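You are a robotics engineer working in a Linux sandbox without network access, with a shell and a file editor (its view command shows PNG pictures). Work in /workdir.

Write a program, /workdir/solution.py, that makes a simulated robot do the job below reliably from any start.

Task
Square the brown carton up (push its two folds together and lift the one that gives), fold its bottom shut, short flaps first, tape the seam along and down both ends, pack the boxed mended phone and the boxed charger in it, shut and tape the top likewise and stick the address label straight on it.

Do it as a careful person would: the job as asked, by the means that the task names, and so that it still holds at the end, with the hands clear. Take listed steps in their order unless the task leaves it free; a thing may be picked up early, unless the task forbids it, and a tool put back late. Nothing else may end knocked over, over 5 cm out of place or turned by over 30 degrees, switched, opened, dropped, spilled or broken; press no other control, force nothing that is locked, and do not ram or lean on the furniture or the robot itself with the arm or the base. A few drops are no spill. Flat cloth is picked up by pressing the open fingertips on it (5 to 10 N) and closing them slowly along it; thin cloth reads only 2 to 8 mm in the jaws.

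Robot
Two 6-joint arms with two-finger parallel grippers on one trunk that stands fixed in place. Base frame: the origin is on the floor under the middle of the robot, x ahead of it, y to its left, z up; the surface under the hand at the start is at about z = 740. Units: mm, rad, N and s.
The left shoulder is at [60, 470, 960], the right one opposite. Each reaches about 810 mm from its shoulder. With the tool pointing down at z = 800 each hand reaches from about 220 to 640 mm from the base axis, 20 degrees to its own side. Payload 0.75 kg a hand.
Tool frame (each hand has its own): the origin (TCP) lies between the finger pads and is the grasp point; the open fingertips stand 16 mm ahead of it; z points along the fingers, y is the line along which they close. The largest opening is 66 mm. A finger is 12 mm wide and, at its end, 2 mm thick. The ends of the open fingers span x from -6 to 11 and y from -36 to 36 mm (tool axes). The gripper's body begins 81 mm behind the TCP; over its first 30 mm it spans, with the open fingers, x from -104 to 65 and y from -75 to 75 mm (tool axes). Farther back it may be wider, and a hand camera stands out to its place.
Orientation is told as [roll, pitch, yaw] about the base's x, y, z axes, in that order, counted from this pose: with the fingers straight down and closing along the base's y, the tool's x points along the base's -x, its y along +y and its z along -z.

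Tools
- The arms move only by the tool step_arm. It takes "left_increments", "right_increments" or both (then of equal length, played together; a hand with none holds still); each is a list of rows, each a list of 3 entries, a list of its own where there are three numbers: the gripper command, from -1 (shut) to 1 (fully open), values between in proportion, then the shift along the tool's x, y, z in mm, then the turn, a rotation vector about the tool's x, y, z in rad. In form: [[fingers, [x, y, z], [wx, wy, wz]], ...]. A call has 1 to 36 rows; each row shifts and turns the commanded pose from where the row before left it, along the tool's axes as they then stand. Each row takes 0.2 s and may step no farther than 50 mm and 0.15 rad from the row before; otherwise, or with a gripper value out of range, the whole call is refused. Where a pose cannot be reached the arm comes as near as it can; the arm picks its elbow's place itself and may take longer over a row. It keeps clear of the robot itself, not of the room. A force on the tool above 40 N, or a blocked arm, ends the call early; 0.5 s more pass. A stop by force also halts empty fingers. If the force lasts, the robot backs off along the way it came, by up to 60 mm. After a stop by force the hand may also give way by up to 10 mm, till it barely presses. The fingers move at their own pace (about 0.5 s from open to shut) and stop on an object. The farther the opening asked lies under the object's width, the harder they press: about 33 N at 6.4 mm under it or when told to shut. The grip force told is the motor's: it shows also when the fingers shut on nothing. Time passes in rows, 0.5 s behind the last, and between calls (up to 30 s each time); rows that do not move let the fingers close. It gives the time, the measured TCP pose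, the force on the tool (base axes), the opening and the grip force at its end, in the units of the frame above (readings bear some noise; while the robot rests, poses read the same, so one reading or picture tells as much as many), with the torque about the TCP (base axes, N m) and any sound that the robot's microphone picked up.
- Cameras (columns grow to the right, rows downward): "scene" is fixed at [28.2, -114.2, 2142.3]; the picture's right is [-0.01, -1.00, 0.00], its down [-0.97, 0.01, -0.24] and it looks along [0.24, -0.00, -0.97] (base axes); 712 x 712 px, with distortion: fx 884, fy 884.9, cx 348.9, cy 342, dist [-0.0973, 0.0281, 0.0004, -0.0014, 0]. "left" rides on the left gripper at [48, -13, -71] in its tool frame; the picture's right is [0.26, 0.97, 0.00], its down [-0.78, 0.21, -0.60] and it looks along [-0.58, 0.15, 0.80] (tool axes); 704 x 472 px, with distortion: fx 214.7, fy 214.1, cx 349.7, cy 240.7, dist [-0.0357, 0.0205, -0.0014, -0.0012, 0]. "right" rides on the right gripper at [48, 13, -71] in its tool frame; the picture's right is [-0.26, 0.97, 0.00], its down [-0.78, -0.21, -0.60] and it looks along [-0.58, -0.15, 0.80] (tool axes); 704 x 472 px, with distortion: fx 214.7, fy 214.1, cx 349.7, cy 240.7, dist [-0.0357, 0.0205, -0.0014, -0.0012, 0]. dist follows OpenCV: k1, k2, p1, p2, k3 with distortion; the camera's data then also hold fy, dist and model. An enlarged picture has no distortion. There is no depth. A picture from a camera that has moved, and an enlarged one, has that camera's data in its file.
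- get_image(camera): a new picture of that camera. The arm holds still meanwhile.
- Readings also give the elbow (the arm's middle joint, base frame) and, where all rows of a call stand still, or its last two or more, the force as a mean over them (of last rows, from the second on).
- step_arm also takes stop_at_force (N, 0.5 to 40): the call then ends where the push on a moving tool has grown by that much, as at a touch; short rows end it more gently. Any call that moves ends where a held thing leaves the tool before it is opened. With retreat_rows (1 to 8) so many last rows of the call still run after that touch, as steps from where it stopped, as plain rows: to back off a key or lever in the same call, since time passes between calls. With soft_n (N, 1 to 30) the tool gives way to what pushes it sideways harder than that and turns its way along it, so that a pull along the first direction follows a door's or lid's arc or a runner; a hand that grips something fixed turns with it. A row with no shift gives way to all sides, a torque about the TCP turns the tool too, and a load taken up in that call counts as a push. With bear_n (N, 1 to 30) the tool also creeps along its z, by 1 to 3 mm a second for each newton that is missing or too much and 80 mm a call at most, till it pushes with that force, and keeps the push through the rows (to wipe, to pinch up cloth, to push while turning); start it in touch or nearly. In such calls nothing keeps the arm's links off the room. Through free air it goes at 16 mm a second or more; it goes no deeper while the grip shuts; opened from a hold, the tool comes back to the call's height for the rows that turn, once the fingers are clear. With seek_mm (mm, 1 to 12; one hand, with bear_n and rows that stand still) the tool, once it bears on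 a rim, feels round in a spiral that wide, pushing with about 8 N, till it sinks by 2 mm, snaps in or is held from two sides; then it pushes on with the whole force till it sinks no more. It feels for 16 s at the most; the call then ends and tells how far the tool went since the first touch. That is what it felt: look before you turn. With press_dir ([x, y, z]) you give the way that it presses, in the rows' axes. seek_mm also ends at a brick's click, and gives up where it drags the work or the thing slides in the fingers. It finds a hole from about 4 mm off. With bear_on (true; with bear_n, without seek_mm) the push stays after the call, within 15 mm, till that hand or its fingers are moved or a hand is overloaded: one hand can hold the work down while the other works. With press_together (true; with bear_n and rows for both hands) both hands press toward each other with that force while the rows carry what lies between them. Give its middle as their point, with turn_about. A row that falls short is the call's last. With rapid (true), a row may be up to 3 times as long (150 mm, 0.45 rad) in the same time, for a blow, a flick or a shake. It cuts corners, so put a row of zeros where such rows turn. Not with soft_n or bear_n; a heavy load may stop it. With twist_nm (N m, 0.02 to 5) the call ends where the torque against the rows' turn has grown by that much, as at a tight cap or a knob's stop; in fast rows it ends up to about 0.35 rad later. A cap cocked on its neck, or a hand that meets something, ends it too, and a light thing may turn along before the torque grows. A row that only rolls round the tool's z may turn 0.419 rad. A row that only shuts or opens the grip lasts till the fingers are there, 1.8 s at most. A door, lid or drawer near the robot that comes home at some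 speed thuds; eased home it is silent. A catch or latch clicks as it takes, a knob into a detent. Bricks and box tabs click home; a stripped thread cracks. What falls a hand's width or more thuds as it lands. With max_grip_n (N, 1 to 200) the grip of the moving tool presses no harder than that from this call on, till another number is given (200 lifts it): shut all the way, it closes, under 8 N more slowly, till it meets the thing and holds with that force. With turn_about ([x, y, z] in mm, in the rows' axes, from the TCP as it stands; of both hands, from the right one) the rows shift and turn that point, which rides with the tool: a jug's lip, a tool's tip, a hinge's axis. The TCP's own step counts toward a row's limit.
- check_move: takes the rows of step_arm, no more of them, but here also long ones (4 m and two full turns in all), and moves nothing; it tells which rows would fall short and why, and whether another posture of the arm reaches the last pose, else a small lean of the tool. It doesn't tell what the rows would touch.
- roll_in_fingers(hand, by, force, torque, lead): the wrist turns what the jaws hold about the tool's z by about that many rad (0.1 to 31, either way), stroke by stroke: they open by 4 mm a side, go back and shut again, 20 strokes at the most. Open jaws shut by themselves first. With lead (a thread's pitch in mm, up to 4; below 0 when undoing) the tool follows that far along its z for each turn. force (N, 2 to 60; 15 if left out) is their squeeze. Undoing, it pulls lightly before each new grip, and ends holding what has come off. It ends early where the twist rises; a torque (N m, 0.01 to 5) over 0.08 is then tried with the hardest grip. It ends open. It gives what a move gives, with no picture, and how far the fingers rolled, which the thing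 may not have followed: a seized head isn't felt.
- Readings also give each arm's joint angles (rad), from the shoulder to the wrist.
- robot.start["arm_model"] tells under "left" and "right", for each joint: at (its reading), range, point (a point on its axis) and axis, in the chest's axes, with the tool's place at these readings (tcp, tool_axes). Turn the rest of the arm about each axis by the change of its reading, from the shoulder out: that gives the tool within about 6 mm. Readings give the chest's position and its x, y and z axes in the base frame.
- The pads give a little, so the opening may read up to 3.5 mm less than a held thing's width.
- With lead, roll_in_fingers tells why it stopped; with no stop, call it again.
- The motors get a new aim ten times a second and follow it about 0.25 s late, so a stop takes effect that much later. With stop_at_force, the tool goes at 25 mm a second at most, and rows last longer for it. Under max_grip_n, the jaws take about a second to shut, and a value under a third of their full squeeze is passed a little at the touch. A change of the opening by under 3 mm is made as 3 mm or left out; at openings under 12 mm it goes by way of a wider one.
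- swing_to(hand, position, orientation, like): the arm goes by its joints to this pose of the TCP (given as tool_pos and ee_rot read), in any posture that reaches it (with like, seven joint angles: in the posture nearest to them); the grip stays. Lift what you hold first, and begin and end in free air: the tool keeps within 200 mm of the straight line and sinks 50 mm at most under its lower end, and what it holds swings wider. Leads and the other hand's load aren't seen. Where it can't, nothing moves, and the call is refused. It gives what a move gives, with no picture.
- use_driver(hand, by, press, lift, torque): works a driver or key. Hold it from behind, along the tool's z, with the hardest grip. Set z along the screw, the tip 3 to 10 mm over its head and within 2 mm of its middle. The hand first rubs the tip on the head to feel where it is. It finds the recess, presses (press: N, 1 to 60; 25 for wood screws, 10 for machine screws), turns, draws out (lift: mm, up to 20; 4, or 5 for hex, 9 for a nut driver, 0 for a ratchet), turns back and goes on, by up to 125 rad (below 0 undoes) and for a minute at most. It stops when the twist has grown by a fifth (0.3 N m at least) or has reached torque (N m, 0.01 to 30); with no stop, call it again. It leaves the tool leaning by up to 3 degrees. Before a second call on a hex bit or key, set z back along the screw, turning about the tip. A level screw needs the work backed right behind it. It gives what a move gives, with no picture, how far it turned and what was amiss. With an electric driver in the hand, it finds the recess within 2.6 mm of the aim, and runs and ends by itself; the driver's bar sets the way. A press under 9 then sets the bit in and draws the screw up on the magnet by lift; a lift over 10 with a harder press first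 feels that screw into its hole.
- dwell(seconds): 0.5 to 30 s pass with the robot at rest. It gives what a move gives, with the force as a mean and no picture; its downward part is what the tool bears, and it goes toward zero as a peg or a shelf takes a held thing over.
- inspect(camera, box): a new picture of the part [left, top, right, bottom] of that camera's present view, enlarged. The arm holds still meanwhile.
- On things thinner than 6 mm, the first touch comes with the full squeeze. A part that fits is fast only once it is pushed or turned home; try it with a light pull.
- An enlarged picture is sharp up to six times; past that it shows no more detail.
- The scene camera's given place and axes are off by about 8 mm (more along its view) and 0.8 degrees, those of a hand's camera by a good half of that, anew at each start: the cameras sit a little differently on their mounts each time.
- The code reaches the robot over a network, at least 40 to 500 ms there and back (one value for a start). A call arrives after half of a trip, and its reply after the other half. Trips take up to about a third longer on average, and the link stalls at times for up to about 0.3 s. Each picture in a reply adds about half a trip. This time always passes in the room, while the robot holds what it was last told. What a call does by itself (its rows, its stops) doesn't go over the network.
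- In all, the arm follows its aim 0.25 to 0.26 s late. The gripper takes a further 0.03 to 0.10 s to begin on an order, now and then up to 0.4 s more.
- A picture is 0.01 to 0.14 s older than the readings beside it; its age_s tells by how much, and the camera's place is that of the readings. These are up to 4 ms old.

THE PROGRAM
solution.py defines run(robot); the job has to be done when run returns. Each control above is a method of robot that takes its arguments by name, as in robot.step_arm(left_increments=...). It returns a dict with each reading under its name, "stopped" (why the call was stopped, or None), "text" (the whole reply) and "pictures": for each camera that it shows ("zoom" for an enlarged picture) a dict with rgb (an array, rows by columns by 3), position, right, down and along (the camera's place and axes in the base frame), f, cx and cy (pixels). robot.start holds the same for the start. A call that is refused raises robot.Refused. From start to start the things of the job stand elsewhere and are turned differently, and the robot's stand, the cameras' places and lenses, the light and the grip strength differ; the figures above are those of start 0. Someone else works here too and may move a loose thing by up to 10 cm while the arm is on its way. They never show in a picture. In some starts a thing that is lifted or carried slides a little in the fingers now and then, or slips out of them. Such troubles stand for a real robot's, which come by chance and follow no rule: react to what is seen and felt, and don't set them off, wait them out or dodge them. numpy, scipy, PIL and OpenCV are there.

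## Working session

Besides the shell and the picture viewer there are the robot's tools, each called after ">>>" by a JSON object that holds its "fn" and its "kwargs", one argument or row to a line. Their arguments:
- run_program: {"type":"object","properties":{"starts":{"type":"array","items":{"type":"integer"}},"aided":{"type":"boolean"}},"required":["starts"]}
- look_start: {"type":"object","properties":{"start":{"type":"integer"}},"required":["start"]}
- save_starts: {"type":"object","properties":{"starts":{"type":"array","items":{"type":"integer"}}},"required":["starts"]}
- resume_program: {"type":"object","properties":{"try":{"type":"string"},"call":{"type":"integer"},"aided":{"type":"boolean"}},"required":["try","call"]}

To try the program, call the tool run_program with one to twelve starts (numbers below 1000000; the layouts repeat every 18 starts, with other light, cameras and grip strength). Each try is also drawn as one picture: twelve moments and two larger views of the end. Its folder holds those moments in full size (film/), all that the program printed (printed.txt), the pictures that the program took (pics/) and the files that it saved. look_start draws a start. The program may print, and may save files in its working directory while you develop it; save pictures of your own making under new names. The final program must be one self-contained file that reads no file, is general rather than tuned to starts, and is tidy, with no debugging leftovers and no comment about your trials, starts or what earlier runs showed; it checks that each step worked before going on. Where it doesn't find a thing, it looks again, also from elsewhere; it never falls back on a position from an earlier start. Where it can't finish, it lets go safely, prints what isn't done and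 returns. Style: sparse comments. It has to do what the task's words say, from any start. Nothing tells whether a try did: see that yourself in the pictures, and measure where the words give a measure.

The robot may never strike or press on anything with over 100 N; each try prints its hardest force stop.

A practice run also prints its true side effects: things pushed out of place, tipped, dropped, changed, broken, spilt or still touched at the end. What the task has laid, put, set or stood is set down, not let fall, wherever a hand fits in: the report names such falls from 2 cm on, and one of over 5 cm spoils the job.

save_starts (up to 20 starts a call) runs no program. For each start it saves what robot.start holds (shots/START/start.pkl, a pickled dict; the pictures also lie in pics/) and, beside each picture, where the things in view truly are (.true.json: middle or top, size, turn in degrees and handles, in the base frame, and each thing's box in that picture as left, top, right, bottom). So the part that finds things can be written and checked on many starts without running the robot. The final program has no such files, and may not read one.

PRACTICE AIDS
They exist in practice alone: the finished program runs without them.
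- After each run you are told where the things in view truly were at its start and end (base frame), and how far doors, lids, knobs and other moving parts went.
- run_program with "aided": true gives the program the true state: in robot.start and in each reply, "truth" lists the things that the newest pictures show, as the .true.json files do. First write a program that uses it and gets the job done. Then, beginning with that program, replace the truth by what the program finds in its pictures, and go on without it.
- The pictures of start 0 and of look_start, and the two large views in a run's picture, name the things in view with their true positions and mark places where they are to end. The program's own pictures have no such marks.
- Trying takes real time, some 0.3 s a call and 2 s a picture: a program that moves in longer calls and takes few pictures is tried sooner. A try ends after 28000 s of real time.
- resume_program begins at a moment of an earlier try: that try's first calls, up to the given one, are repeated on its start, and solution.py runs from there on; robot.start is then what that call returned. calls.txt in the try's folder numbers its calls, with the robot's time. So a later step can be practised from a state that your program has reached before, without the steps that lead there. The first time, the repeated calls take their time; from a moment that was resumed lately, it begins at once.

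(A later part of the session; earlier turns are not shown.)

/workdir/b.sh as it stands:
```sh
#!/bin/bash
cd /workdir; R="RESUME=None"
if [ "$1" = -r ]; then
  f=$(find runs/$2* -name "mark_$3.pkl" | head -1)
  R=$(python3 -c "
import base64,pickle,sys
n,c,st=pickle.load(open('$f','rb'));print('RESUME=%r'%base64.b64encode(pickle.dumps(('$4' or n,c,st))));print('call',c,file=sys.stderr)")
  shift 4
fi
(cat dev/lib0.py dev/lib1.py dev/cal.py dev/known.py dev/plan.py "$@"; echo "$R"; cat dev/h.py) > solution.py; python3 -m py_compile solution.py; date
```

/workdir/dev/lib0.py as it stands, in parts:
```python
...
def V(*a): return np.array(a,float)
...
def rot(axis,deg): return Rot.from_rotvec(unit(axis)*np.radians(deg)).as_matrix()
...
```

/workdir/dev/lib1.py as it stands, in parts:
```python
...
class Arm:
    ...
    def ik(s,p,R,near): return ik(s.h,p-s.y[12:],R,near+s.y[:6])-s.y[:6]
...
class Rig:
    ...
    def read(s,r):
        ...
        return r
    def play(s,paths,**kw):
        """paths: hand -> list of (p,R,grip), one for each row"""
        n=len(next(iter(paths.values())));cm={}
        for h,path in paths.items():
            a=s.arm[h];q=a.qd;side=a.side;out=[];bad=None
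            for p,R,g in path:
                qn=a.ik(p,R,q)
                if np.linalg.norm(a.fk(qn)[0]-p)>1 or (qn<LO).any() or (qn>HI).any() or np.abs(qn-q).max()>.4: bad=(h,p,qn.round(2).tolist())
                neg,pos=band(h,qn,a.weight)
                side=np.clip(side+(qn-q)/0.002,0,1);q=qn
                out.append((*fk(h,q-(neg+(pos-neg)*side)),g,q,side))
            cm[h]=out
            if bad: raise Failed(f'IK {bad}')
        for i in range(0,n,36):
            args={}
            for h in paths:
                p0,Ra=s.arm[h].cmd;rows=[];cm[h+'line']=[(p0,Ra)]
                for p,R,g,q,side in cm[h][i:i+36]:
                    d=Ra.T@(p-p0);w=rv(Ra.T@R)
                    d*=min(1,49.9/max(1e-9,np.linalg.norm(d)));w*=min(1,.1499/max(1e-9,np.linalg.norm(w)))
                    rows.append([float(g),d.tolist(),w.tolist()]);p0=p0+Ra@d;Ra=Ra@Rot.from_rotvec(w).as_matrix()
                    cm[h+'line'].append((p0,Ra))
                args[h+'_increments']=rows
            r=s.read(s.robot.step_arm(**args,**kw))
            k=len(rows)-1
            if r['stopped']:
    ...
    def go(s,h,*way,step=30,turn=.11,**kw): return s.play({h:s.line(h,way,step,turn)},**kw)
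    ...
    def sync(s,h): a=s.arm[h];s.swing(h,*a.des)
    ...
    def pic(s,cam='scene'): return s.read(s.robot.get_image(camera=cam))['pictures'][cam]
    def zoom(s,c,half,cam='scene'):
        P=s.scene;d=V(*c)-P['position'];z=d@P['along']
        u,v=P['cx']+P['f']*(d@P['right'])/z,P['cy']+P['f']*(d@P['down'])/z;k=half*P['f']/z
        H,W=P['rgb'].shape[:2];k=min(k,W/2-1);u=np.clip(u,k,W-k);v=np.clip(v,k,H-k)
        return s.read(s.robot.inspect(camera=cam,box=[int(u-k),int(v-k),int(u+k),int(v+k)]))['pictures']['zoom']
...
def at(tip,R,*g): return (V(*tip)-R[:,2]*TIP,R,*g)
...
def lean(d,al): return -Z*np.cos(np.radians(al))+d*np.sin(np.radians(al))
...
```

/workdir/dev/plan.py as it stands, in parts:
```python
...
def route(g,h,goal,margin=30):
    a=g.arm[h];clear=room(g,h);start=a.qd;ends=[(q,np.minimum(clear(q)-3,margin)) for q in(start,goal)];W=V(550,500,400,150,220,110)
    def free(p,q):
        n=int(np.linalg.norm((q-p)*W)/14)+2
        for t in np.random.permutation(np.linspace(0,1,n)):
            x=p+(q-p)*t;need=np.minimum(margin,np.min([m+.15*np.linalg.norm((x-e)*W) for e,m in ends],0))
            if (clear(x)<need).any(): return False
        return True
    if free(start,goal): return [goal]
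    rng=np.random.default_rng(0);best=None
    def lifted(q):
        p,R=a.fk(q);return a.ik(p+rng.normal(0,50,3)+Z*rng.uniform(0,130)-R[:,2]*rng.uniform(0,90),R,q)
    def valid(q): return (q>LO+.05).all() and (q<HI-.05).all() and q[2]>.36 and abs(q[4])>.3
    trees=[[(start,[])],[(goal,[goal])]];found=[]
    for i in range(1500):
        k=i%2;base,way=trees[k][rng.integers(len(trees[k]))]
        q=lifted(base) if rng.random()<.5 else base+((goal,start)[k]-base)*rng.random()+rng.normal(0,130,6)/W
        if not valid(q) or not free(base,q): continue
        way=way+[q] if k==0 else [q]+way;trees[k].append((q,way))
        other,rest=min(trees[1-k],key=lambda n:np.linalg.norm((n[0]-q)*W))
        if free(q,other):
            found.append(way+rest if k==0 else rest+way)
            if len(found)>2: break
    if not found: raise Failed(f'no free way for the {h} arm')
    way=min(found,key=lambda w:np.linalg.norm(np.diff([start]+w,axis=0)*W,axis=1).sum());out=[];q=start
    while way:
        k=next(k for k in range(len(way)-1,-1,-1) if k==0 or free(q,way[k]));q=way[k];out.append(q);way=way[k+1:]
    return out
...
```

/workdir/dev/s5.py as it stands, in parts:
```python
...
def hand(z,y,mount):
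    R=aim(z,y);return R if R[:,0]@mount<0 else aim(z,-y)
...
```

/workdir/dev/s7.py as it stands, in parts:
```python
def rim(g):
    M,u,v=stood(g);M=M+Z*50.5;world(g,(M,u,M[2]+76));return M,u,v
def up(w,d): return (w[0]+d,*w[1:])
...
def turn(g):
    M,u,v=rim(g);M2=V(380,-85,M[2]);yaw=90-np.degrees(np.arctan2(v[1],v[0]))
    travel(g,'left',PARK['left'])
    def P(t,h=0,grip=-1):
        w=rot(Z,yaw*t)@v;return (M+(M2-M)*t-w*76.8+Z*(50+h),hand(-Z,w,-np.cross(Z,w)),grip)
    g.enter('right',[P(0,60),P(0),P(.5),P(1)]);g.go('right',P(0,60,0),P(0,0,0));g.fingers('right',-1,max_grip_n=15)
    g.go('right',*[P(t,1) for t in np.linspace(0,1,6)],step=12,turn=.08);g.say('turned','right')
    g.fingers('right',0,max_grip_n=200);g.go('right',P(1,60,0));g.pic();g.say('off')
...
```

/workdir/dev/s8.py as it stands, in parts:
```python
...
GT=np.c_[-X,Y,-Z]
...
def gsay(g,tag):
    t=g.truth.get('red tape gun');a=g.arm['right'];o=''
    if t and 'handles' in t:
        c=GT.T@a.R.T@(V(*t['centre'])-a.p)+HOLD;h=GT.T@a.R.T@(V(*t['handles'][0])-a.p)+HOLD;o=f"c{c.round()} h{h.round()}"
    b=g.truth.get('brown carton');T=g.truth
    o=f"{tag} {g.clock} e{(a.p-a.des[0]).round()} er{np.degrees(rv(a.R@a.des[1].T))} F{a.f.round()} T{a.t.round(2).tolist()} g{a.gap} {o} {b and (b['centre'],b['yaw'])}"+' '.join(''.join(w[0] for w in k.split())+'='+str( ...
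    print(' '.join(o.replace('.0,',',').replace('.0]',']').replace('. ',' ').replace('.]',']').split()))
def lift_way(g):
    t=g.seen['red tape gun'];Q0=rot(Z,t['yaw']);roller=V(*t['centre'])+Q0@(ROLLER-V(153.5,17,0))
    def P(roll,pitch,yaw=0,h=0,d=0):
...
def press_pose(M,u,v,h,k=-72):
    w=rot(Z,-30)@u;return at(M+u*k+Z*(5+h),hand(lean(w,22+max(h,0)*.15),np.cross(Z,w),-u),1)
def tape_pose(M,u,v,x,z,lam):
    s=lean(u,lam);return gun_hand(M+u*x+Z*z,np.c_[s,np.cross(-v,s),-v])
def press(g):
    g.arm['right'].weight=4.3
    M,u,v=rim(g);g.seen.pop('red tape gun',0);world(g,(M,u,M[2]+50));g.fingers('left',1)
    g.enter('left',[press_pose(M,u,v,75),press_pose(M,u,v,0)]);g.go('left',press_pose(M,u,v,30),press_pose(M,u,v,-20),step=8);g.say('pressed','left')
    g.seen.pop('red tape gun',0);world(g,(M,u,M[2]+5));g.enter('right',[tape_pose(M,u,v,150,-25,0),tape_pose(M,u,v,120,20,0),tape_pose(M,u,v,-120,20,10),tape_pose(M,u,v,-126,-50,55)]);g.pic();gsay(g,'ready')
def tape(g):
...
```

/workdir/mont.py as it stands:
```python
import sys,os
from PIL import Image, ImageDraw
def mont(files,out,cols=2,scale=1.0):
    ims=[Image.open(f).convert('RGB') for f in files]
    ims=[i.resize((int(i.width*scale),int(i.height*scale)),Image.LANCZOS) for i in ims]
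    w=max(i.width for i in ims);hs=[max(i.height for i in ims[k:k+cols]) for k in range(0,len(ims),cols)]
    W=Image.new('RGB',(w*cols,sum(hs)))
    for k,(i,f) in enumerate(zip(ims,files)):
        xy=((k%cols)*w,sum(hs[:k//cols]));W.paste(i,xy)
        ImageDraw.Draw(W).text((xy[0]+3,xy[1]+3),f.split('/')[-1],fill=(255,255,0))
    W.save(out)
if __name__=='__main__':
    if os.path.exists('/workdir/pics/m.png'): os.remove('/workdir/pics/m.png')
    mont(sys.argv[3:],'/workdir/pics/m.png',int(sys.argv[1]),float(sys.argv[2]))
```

View /workdir/pics/m.png

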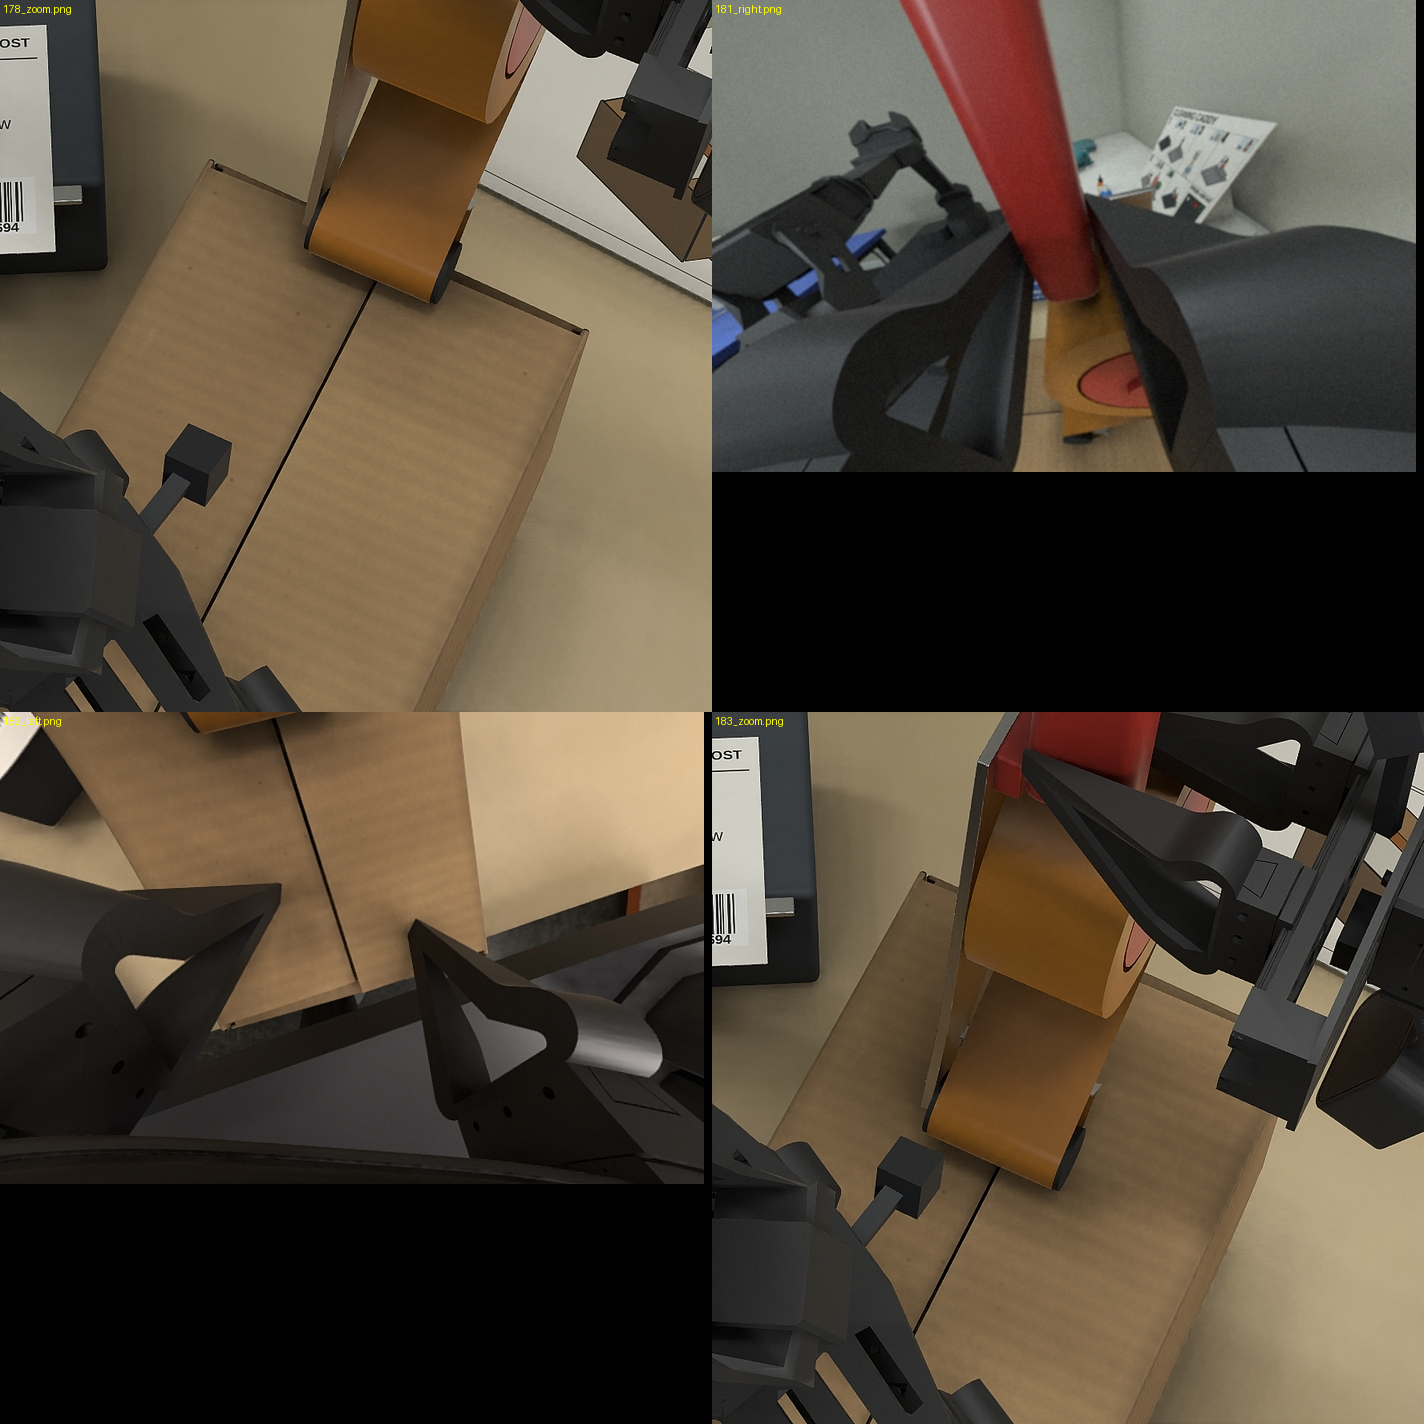

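```bash
cd /workdir && cat > dev/e12.py <<'E'
def snd(g):
    r=g.last;o={k:v for k,v in r.items() if 'sound' in k or 'hear' in k}
    if o: print('   ',o)
def tape(g):
    M,u,v=rim(g);T=lambda *a:tape_pose(M,u,v,*a)
    g.go('right',T(150,35,5),T(100,35,5),T(100,14,5),step=12);print(list(g.last))
    x=100
    for z in (6,0,-6,-12):
        g.go('right',T(x,z,5),step=4);snd(g);x-=20;g.go('right',T(x,z,5),step=5);gsay(g,f'z{z}');snd(g)
    g.pic('right')
    for z in (20,50,90): g.go('right',T(x,z,5),step=8);gsay(g,f'up{z}');snd(g)
    g.pic('right');g.pic('left');g.zoom(M+u*60,130)
STEPS=[tape,more]
E
./b.sh -r 040 tape tape dev/s1.py dev/s3.py dev/s4.py dev/s5.py dev/s7.py dev/s8.py dev/e12.py
```

```text
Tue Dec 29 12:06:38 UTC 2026call 133
```

>>> {"fn": "resume_program", "kwargs": {
  "try": "040_start17",
  "call": 133,
  "aided": true
}}

```text
start 17: the program ran to its end; ended at 340 s after 3 calls; force stops 0; side effects: ship carton back bottom is still touched; ship carton front bottom is still touched; ship gun is still touched; ship gun does not stay where it was left; picture: runs/041_start17/film.png
truly, at the start (base frame, mm): brown carton middle [435.0, -138.0, 742.0], turned -92.0 degrees; boxed mended phone middle [252.0, 91.0, 765.0], turned -98.0 degrees; brown carton inside top [390.0, -136.0, 818.0], turned -92.0 degrees; boxed charger middle [347.0, 77.0, 755.0], turned 167.0 degrees; address label middle [523.0, 110.0, 815.0], turned -62.0 degrees; brown carton back wall middle [430.0, -288.0, 751.0], turned to 178.0 degrees (shut 90.0, open 0.0); brown carton back bottom flap middle [341.0, -285.0, 751.0], turned to 0.0 degrees (shut 90.0, open 0.0); brown carton back top flap middle [518.0, -291.0, 751.0], turned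 to 0.0 degrees (shut 90.0, open 0.0); brown carton front bottom flap middle [346.0, -135.0, 742.0], turned to 0.0 degrees (shut 90.0, open 0.0); brown carton left wall middle [436.0, -103.0, 748.0], turned to 2.0 degrees (shut 90.0, open 0.0); brown carton left bottom flap middle [351.0, -100.0, 748.0], turned to 0.0 degrees (shut 90.0, open 0.0); brown carton front top flap middle [523.0, -141.0, 742.0], turned to 0.0 degrees (shut 90.0, open 0.0); brown carton left top flap middle [521.0, -106.0, 748.0], turned to 0.0 degrees (shut 90.0, open 0.0); label feeder middle [546.0, 122.0, 777.0], turned -62.0 degrees; red tape gun middle [394.0, -521.0, 769.0], turned 10.0 degrees; leaflet middle [716.0, -282.0, 873.0], turned -97.0 degrees
truly, at the end (base frame, mm): brown carton middle [380.0, -169.0, 866.0], turned -1.0 degrees; boxed mended phone middle [273.0, 216.0, 765.0], turned 0.0 degrees; brown carton inside top [381.0, -92.0, 911.0], turned -1.0 degrees; boxed charger middle [401.0, 220.0, 755.0], turned 180.0 degrees; address label middle [524.0, 110.0, 815.0], turned -62.0 degrees; brown carton left bottom flap middle [310.0, -93.0, 911.0], turned to 93.2 degrees (shut 90.0, open 0.0); red tape gun middle [586.0, -92.0, 1021.0], turned -142.0 degrees; brown carton left wall middle [272.0, -91.0, 866.0], turned to 87.4 degrees (shut 90.0, open 0.0); brown carton front bottom flap middle [380.0, -131.0, 918.0], turned to 87.9 degrees (shut 90.0, open 0.0); brown carton back bottom flap middle [388.0, -54.0, 917.0], turned to 90.2 degrees (shut 90.0, open 0.0); brown carton back wall middle [388.0, -16.0, 866.0], turned to 92.6 degrees (shut 90.0, open 0.0); brown carton right bottom flap middle [458.0, -92.0, 911.0], turned to 93.3 degrees (shut 90.0, open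 0.0); brown carton left top flap middle [273.0, -91.0, 782.0], turned to 1.2 degrees (shut 90.0, open 0.0); brown carton front top flap middle [380.0, -167.0, 778.0], turned to 2.8 degrees (shut 90.0, open 0.0); brown carton back top flap middle [388.0, -15.0, 778.0], turned to -0.6 degrees (shut 90.0, open 0.0); brown carton right wall middle [496.0, -94.0, 866.0], turned to 87.4 degrees (shut 90.0, open 0.0)
truly, parts that move: brown carton back wall turns from 90 (shut) to 0 (open) degrees: 178 at the start, 92.6 to 178 on the way, 92.6 at the end; brown carton back bottom flap turns from 90 (shut) to 0 (open) degrees: 0 at the start, 0 to 90.4 on the way, 90.2 at the end; brown carton back top flap turns from 90 (shut) to 0 (open) degrees: 0 at the start, -0.6 to 1.3 on the way, -0.6 at the end; brown carton front bottom flap turns from 90 (shut) to 0 (open) degrees: 0 at the start, 0 to 88.8 on the way, 87.9 at the end; brown carton left wall turns from 90 (shut) to 0 (open) degrees: 2 at the start, 2 to 87.4 on the way, 87.4 at the end; brown carton left bottom flap turns from 90 (shut) to 0 (open) degrees: 0 at the start, 0 to 93.2 on the way, 93.2 at the end; brown carton front top flap turns from 90 (shut) to 0 (open) degrees: 0 at the start, 0 to 2.8 on the way, 2.8 at the end; brown carton left top flap turns from 90 (shut) to 0 (open) degrees: 0 at the start, 0 to 1.2 on the way, 1.2 at the end
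STOP stopped in row 5 (right hand): the arm was blocked; the commanded pose is now the measured one
FAILED stopped in row 5 (right hand): the arm was blocked; the commanded pose is now the measured one
```

```bash
cd /workdir && python3 mont.py 2 .8 $(ls runs/041*/pics/*.png | tail -4)
```

```text
(no output)
```

View /workdir/pics/m.png

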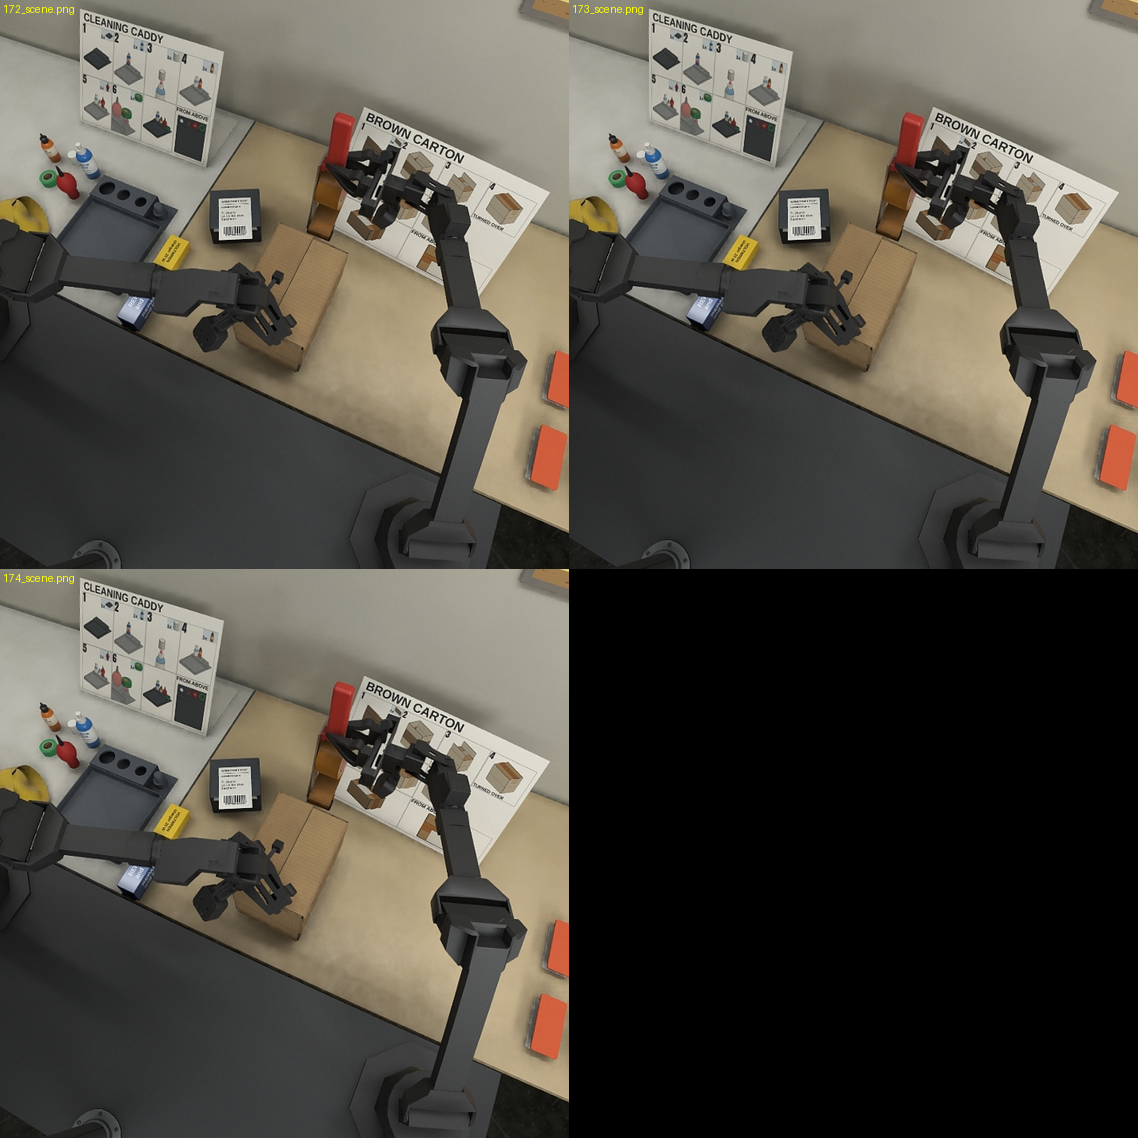

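```bash
cd /workdir && python3 - <<'E'
s=open('dev/lib1.py').read()
s=s.replace("def play(s,paths,**kw):","def play(s,paths,chunk=36,**kw):").replace("for i in range(0,n,36):","for i in range(0,n,chunk):").replace("cm[h][i:i+36]","cm[h][i:i+chunk]")
open('dev/lib1.py','w').write(s)
s=open('dev/e12.py').read()
s=s.replace("""    g.go('right',T(150,35,5),T(100,35,5),T(100,14,5),step=12);print(list(g.last))
""","""    a=g.arm['right']
    for x,step,chunk in ((150,10,3),(150,3,36),(135,3,36),(135,10,36)):
        g.go('right',T(x,-15,0),T(x,-25,0),step=15,chunk=3)
        try: g.go('right',T(x,35,0),step=step,chunk=chunk)
        except Failed: g.sync('right')
        print(x,step,chunk,'lag',(a.raw[0]-a.cmd[0]).round(),(1000*(a.q-ik('right',*a.cmd,a.q))).round())
    g.go('right',T(135,40,5),T(100,35,5),T(100,14,5),step=12,chunk=3);print(list(g.last))
""")
open('dev/e12.py','w').write(s)
E
./b.sh -r 040 tape tape dev/s1.py dev/s3.py dev/s4.py dev/s5.py dev/s7.py dev/s8.py dev/e12.py
```

```text
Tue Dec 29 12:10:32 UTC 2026call 133
```

>>> {"fn": "resume_program", "kwargs": {
  "try": "040_start17",
  "call": 133,
  "aided": true
}}

```text
start 17: the program ran to its end; ended at 386 s after 32 calls; force stops 0; side effects: ship carton back bottom is still touched; ship gun is still touched; picture: runs/042_start17/film.png
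truly, at the start (base frame, mm): brown carton middle [435.0, -138.0, 742.0], turned -92.0 degrees; boxed mended phone middle [252.0, 91.0, 765.0], turned -98.0 degrees; brown carton inside top [390.0, -136.0, 818.0], turned -92.0 degrees; boxed charger middle [347.0, 77.0, 755.0], turned 167.0 degrees; address label middle [523.0, 110.0, 815.0], turned -62.0 degrees; brown carton back wall middle [430.0, -288.0, 751.0], turned to 178.0 degrees (shut 90.0, open 0.0); brown carton back bottom flap middle [341.0, -285.0, 751.0], turned to 0.0 degrees (shut 90.0, open 0.0); brown carton back top flap middle [518.0, -291.0, 751.0], turned to 0.0 degrees (shut 90.0, open 0.0); brown carton front bottom flap middle [346.0, -135.0, 742.0], turned to 0.0 degrees (shut 90.0, open 0.0); brown carton left wall middle [436.0, -103.0, 748.0], turned to 2.0 degrees (shut 90.0, open 0.0); brown carton left bottom flap middle [351.0, -100.0, 748.0], turned to 0.0 degrees (shut 90.0, open 0.0); brown carton front top flap middle [523.0, -141.0, 742.0], turned to 0.0 degrees (shut 90.0, open 0.0); brown carton left top flap middle [521.0, -106.0, 748.0], turned to 0.0 degrees (shut 90.0, open 0.0); label feeder middle [546.0, 122.0, 777.0], turned -62.0 degrees; red tape gun middle [394.0, -521.0, 769.0], turned 10.0 degrees; leaflet middle [716.0, -282.0, 873.0], turned -97.0 degrees
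truly, at the end (base frame, mm): brown carton middle [380.0, -169.0, 866.0], turned -1.0 degrees; boxed mended phone middle [273.0, 216.0, 765.0], turned 0.0 degrees; brown carton inside top [381.0, -92.0, 911.0], turned -1.0 degrees; boxed charger middle [401.0, 220.0, 755.0], turned 180.0 degrees; address label middle [524.0, 110.0, 815.0], turned -62.0 degrees; brown carton left bottom flap middle [310.0, -93.0, 911.0], turned to 93.2 degrees (shut 90.0, open 0.0); red tape gun middle [442.0, -93.0, 1157.0], turned -11.0 degrees; brown carton left wall middle [272.0, -91.0, 866.0], turned to 87.4 degrees (shut 90.0, open 0.0); brown carton front bottom flap middle [380.0, -131.0, 917.0], turned to 90.4 degrees (shut 90.0, open 0.0); brown carton back bottom flap middle [388.0, -54.0, 917.0], turned to 90.4 degrees (shut 90.0, open 0.0); brown carton back wall middle [388.0, -16.0, 866.0], turned to 92.6 degrees (shut 90.0, open 0.0); brown carton right bottom flap middle [458.0, -92.0, 911.0], turned to 93.3 degrees (shut 90.0, open 0.0); brown carton left top flap middle [273.0, -91.0, 782.0], turned to 1.2 degrees (shut 90.0, open 0.0); brown carton front top flap middle [380.0, -167.0, 778.0], turned to 2.7 degrees (shut 90.0, open 0.0); brown carton right wall middle [496.0, -94.0, 866.0], turned to 87.4 degrees (shut 90.0, open 0.0); brown carton right top flap middle [496.0, -94.0, 782.0], turned to 0.0 degrees (shut 90.0, open 0.0)
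truly, parts that move: brown carton back wall turns from 90 (shut) to 0 (open) degrees: 178 at the start, 92.6 to 178 on the way, 92.6 at the end; brown carton back bottom flap turns from 90 (shut) to 0 (open) degrees: 0 at the start, 0 to 90.4 on the way, 90.4 at the end; brown carton back top flap turns from 90 (shut) to 0 (open) degrees: 0 at the start, 0 to 0 on the way, 0 at the end; brown carton front bottom flap turns from 90 (shut) to 0 (open) degrees: 0 at the start, 0 to 90.4 on the way, 90.4 at the end; brown carton left wall turns from 90 (shut) to 0 (open) degrees: 2 at the start, 2 to 87.4 on the way, 87.4 at the end; brown carton left bottom flap turns from 90 (shut) to 0 (open) degrees: 0 at the start, 0 to 93.2 on the way, 93.2 at the end; brown carton front top flap turns from 90 (shut) to 0 (open) degrees: 0 at the start, 0 to 2.9 on the way, 2.7 at the end; brown carton left top flap turns from 90 (shut) to 0 (open) degrees: 0 at the start, 0 to 1.2 on the way, 1.2 at the end
150 10 3 lag [ 23.   7. -85.] [ -1. 128.  16. -13.   2.  -1.]
150 3 36 lag [ 13.   4. -51.] [-1. 69. 24. -6.  5. -4.]
135 3 36 lag [ 12.   3. -50.] [ -2.  61.  34.  -6.  -1. -13.]
135 10 36 lag [ 12.   3. -48.] [ -2.  62.  26. -14.   1.  -2.]
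['stopped', 'text', 'clock', 'left_tool_pos', 'left_ee_rot', 'left_contact_force', 'left_ft_torque', 'left_finger_gap', 'left_gripper_force', 'left_joint angles', 'left_elbow', 'right_tool_pos', 'right_ee_rot', 'right_contact_force', 'right_ft_torque', 'right_finger_gap', 'right_gripper_force', 'right_joint angles', 'right_elbow', "right joints allow a turn about the tool's z of", 'chest position', 'chest axes', 'truth', 'pictures']
    {'heard': 'rip'}
z6 369.7 e[-1 -1 6] er[ 0.6 -0.2 -0.3] F[ 8 2 -2] T[-0.03, 0.12, 0.17] g21.7 c[152 17 -1] h[58 0 -0] ([380, -169, 866], -1.0)bbf=90.4 fbf=90.1 lw=87.4
    {'heard': 'rip'}
z0 372.7 e[-2 -1 12] er[ 1.2 -0.6 -0.4] F[7 2 0] T[-0.04, 0.08, 0.14] g21.7 c[152 17 -1] h[58 1 0] ([380, -169, 866], -1.0)bbf=90.4 fbf=90.4 lw=87.4
    {'heard': 'rip'}
z-6 375.7 e[-1 -2 18] er[ 1.7 -1.1 -0.3] F[8 1 3] T[0.02, 0.03, 0.15] g21.7 c[151 17 -0] h[58 1 -0] ([380, -169, 866], -1.0)bbf=90.4 fbf=90.4 lw=87.4
    {'heard': 'rip'}
z-12 378.8 e[-1 -3 24] er[ 2.4 -1.7 -0.7] F[6 2 6] T[0, -0.01, 0.12] g21.7 c[151 17 0] h[58 1 -1] ([380, -169, 866], -1.0)bbf=90.4 fbf=90.4 lw=87.4
    {'heard': 'rip'}
up20 380.9 e[-0 -0 2] er[-0.1 0 -0.1] F[ 1 -0 -7] T[0.1, 0.13, 0.13] g21.7 c[151 17 0] h[58 -0 -1] ([380, -169, 866], -1.0)bbf=90.4 fbf=90.4 lw=87.4
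up50 382.7 e[-1 0 2] er[-0.1 -0 -0.2] F[ 1 1 -8] T[0.11, 0.1, 0.13] g21.7 c[152 17 1] h[58 1 -1] ([380, -169, 866], -1.0)bbf=90.4 fbf=90.4 lw=87.4
up90 384.6 e[-1 1 1] er[ 0.2 0.1 -0.2] F[ 1 0 -8] T[0.05, 0.11, -0.07] g21.7 c[152 17 1] h[58 0 -1] ([380, -169, 866], -1.0)bbf=90.4 fbf=90.4 lw=87.4
```

```bash
cd /workdir && head -5 runs/042*/printed.txt | cut -c1-200; sed -n '134,152p' runs/042*/calls.txt | tr '\n' ';'; python3 mont.py 2 .8 $(ls runs/042*/pics/*.png | tail -4)
```

```text
150 10 3 lag [ 23.   7. -85.] [ -1. 128.  16. -13.   2.  -1.]
150 3 36 lag [ 13.   4. -51.] [-1. 69. 24. -6.  5. -4.]
135 3 36 lag [ 12.   3. -50.] [ -2.  61.  34.  -6.  -1. -13.]
135 10 36 lag [ 12.   3. -48.] [ -2.  62.  26. -14.   1.  -2.]
['stopped', 'text', 'clock', 'left_tool_pos', 'left_ee_rot', 'left_contact_force', 'left_ft_torque', 'left_finger_gap', 'left_gripper_force', 'left_joint angles', 'left_elbow', 'right_tool_pos', 'righ
134 337.0 s get_image;135 337.6 s get_image;136 339.2 s step_arm;137 340.7 s step_arm;138 342.3 s step_arm;139 343.8 s step_arm;140 345.0 s step_arm;141 349.9 s step_arm;142 351.4 s step_arm;143 352.7 s step_arm;144 357.6 s step_arm;145 359.0 s step_arm;146 360.4 s step_arm;147 362.5 s step_arm;148 363.9 s step_arm;149 365.5 s step_arm;150 366.6 s step_arm;151 367.8 s step_arm;152 369.7 s step_arm;
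```

View /workdir/pics/m.png

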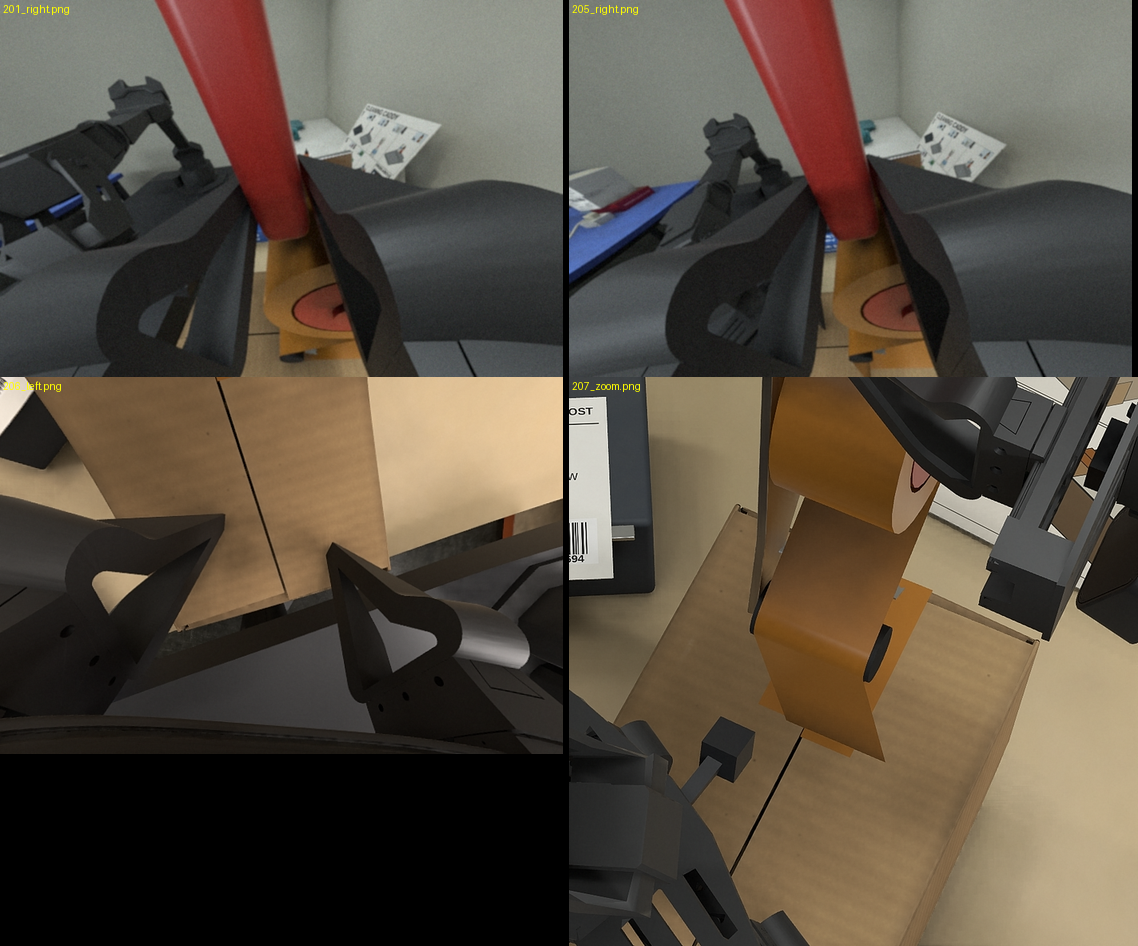

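```bash
cd /workdir
cat > dev/e12.py <<'E'
def tsay(g,tag):
    a=g.arm['right'];T=g.truth;b=T.get('brown carton');t=T.get('red tape gun');o=''
    if t and 'handles' in t:
        d=GT.T@a.R.T@(V(*t['centre'])-V(*t['handles'][0]));o=f"in{np.degrees(np.arctan2(d[1],d[0]))-10.3:.0f},{np.degrees(np.arctan2(d[2],d[0])):.0f}"
    print(tag,'e',(a.p-a.des[0]).round().astype(int).tolist(),'Ty',round(a.t[1],2),'g',a.gap,o,b and (b['centre'][:2],b['yaw']),T.get('left wall',{}).get('now'),g.last.get('heard',''))
def side_pose(M,u,v,h,k=-20): return at(M+u*k+v*57+Z*(3.6+h),hand(lean(-v,45),v,u),-1)
def tape(g):
    M,u,v=rim(g);T=lambda *a:tape_pose(M,u,v,*a)
    g.go('right',T(135,-62,5),step=10);z=-62
    for x in (120,115,110,105,100):
        g.go('right',T(x,z,5),step=4);z+=9;g.go('right',T(x,z,5),step=3);tsay(g,f'x{x}')
    g.go('right',T(110,-5,5),T(116,5,5),step=3);tsay(g,'edge');g.go('right',T(114,12,5),T(104,12,5),step=3);tsay(g,'corner')
    g.go('right',T(96,6,5),T(20,6,5),step=6);tsay(g,'x20')
    g.go('left',press_pose(M,u,v,20),up(press_pose(M,u,v,40),v*50),side_pose(M,u,v,40),side_pose(M,u,v,5),step=15);g.go('left',side_pose(M,u,v,-12),step=5);g.pic();tsay(g,'moved')
def near(g):
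    M,u,v=rim(g);T=lambda *a:tape_pose(M,u,v,*a)
    g.go('right',T(-50,7,15),T(-100,9,25),step=8,turn=.05);tsay(g,'x-100')
    g.go('right',T(-112,10,35),T(-119,6,50),T(-121,-4,65),step=4,turn=.05);tsay(g,'corner')
    g.go('right',T(-118,-15,68),T(-118,-60,68),step=4);tsay(g,'leg');g.zoom(M-u*80,130)
def cut(g):
    M,u,v=rim(g);T=lambda *a:tape_pose(M,u,v,*a)
    for lam in (55,45,35,25,15):
        g.go('right',T(-120-max(0,45-lam)*.4,-60,lam),turn=.05);tsay(g,f'lam{lam}')
    g.go('right',T(-170,-50,40),T(-200,0,40),step=10);tsay(g,'away');g.zoom(M-u*80,170);g.pic('right')
STEPS=[tape,near,cut,more]
E
./b.sh -r 040 tape tape dev/s1.py dev/s3.py dev/s4.py dev/s5.py dev/s7.py dev/s8.py dev/e12.py; python3 dev/fake.py "g.arm['right'].weight=4.3" tape near cut | grep -v ' e \['
```

```text
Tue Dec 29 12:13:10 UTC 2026
FAILED IK ('left', array([365.9, -23.7, 936.4]), [-0.85, 0.5, 1.48, -0.8, 0.72, 5.99])
== tape cpu0 24s [r gun -2@14]
== near cpu0 20s [arms 2@1] [r joints 9@4] [r gun -0@1]
== cut cpu0 13s [arms 4@6] [r joints 9@6]call 133
```

```bash
cd /workdir && sed -i 's/hand(lean(-v,45),v,u),-1)/hand(lean(-v,45),v,-u),-1)/' dev/e12.py && ./b.sh -r 040 tape tape dev/s1.py dev/s3.py dev/s4.py dev/s5.py dev/s7.py dev/s8.py dev/e12.py; python3 dev/fake.py "g.arm['right'].weight=4.3" tape near cut | grep -v ' e \['
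```

```text
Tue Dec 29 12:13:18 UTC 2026
== tape cpu0 30s [l joints 9@16] [r gun -2@14]
== near cpu0 20s [l joints 9@1] [r joints 9@4] [r gun -0@1]
== cut cpu0 13s [l joints 9@1] [r joints 9@6]call 133
```

>>> {"fn": "resume_program", "kwargs": {
  "try": "040_start17",
  "call": 133,
  "aided": true
}}

```text
start 17: the program ran to its end; ended at 340 s after 3 calls; force stops 0; side effects: ship carton back bottom is still touched; ship carton front bottom is still touched; ship gun is still touched; picture: runs/043_start17/film.png
truly, at the start (base frame, mm): brown carton middle [435.0, -138.0, 742.0], turned -92.0 degrees; boxed mended phone middle [252.0, 91.0, 765.0], turned -98.0 degrees; brown carton inside top [390.0, -136.0, 818.0], turned -92.0 degrees; boxed charger middle [347.0, 77.0, 755.0], turned 167.0 degrees; address label middle [523.0, 110.0, 815.0], turned -62.0 degrees; brown carton back wall middle [430.0, -288.0, 751.0], turned to 178.0 degrees (shut 90.0, open 0.0); brown carton back bottom flap middle [341.0, -285.0, 751.0], turned to 0.0 degrees (shut 90.0, open 0.0); brown carton back top flap middle [518.0, -291.0, 751.0], turned to 0.0 degrees (shut 90.0, open 0.0); brown carton front bottom flap middle [346.0, -135.0, 742.0], turned to 0.0 degrees (shut 90.0, open 0.0); brown carton left wall middle [436.0, -103.0, 748.0], turned to 2.0 degrees (shut 90.0, open 0.0); brown carton left bottom flap middle [351.0, -100.0, 748.0], turned to 0.0 degrees (shut 90.0, open 0.0); brown carton front top flap middle [523.0, -141.0, 742.0], turned to 0.0 degrees (shut 90.0, open 0.0); brown carton left top flap middle [521.0, -106.0, 748.0], turned to 0.0 degrees (shut 90.0, open 0.0); label feeder middle [546.0, 122.0, 777.0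], turned -62.0 degrees; red tape gun middle [394.0, -521.0, 769.0], turned 10.0 degrees; leaflet middle [716.0, -282.0, 873.0], turned -97.0 degrees
truly, at the end (base frame, mm): brown carton middle [380.0, -169.0, 866.0], turned -1.0 degrees; boxed mended phone middle [273.0, 216.0, 765.0], turned 0.0 degrees; brown carton inside top [381.0, -92.0, 911.0], turned -1.0 degrees; boxed charger middle [401.0, 220.0, 755.0], turned 180.0 degrees; address label middle [524.0, 110.0, 815.0], turned -62.0 degrees; brown carton left bottom flap middle [310.0, -93.0, 911.0], turned to 93.2 degrees (shut 90.0, open 0.0); red tape gun middle [561.0, -93.0, 959.0], turned -103.0 degrees; brown carton left wall middle [272.0, -91.0, 866.0], turned to 87.4 degrees (shut 90.0, open 0.0); brown carton front bottom flap middle [380.0, -131.0, 918.0], turned to 87.9 degrees (shut 90.0, open 0.0); brown carton back bottom flap middle [388.0, -54.0, 917.0], turned to 90.2 degrees (shut 90.0, open 0.0); brown carton right bottom flap middle [458.0, -92.0, 911.0], turned to 93.3 degrees (shut 90.0, open 0.0); brown carton back wall middle [388.0, -16.0, 866.0], turned to 92.6 degrees (shut 90.0, open 0.0); brown carton right wall middle [496.0, -94.0, 866.0], turned to 87.4 degrees (shut 90.0, open 0.0); brown carton left top flap middle [273.0, -91.0, 782.0], turned to 1.2 degrees (shut 90.0, open 0.0); brown carton front top flap middle [380.0, -167.0, 778.0], turned to 2.8 degrees (shut 90.0, open 0.0); brown carton right top flap middle [496.0, -94.0, 782.0], turned to 0.0 degrees (shut 90.0, open 0.0)
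truly, parts that move: brown carton back wall turns from 90 (shut) to 0 (open) degrees: 178 at the start, 92.6 to 178 on the way, 92.6 at the end; brown carton back bottom flap turns from 90 (shut) to 0 (open) degrees: 0 at the start, 0 to 90.4 on the way, 90.2 at the end; brown carton back top flap turns from 90 (shut) to 0 (open) degrees: 0 at the start, 0 to 0 on the way, 0 at the end; brown carton front bottom flap turns from 90 (shut) to 0 (open) degrees: 0 at the start, 0 to 88.3 on the way, 87.9 at the end; brown carton left wall turns from 90 (shut) to 0 (open) degrees: 2 at the start, 2 to 87.4 on the way, 87.4 at the end; brown carton left bottom flap turns from 90 (shut) to 0 (open) degrees: 0 at the start, 0 to 93.2 on the way, 93.2 at the end; brown carton front top flap turns from 90 (shut) to 0 (open) degrees: 0 at the start, 0 to 2.8 on the way, 2.8 at the end; brown carton left top flap turns from 90 (shut) to 0 (open) degrees: 0 at the start, 0 to 1.2 on the way, 1.2 at the end
STOP stopped in row 5 (right hand): the arm was blocked; the commanded pose is now the measured one
FAILED stopped in row 5 (right hand): the arm was blocked; the commanded pose is now the measured one
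```

```bash
cd /workdir && python3 - <<'E'
s=open('dev/lib1.py').read()
s=s.replace("def play(s,paths,chunk=36,**kw):","def play(s,paths,chunk=None,**kw):").replace("        n=len(next(iter(paths.values())));cm={}","        n=len(next(iter(paths.values())));cm={};chunk=chunk or (4 if any(s.arm[h].weight>3 for h in paths) else 36)")
open('dev/lib1.py','w').write(s)
s=open('dev/s7.py').read()
s=s.replace("M2=V(380,-85,M[2]);yaw=90-np","M2=V(370,-100,M[2]);yaw=65-np")
open('dev/s7.py','w').write(s)
s=open('dev/s8.py').read()
s=s.replace("tape_pose(M,u,v,150,-25,0)","tape_pose(M,u,v,145,-25,5)").replace("w=rot(Z,-30)@u","w=rot(Z,-20)@u")
open('dev/s8.py','w').write(s)
s=open('dev/e12.py').read()
s=s.replace("STEPS=[tape,","STEPS=[turn,longs,take_gun,press,tape,")
open('dev/e12.py','w').write(s)
s=open('dev/plan.py').read()
s=s.replace("if len(found)>2: break","if len(found)>2: break\n        if found and i>200: break")
open('dev/plan.py','w').write(s)
E
./b.sh -r 037 turn turn dev/s1.py dev/s3.py dev/s4.py dev/s5.py dev/s7.py dev/s8.py dev/e12.py; python3 dev/fake.py turn "
def rim(g):
    M=V(370,-100,916.5);u=rot(Z,-25)@X;world(g,(M,u,M[2]+76));return M,u,np.cross(Z,u)" longs take_gun press tape near cut | grep -v ' e \?\['
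```

```text
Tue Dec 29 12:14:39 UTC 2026
== turn cpu0 28s [r joints 15@3]
== longs cpu0 46s [l joints 13@10]
== take_gun cpu0 22s [l joints 13@0] [r table 12@4] [r gun -28@5]
margin right -0.64 [0.29, 0.27, 1.84, 2.04, 0.97, 0.8]
FAILED the right arm cannot reach
== press cpu0 16s [l joints 13@0]
FAILED IK ('left', array([380.7, -29.6, 936.4]), [-0.77, 0.72, 1.08, -0.8, 1.18, 3.09])
== tape cpu0 38s 
FAILED IK ('right', array([ 236.8,  -37.9, 1105.5]), [1.19, -0.16, 2.29, 3.28, 0.58, -0.53])
== near cpu0 0s 
FAILED IK ('right', array([142.8,   5.9, 988.9]), [1.55, 0.22, 2.33, 3.67, 1.06, -1.22])
== cut cpu0 0s call 83
```

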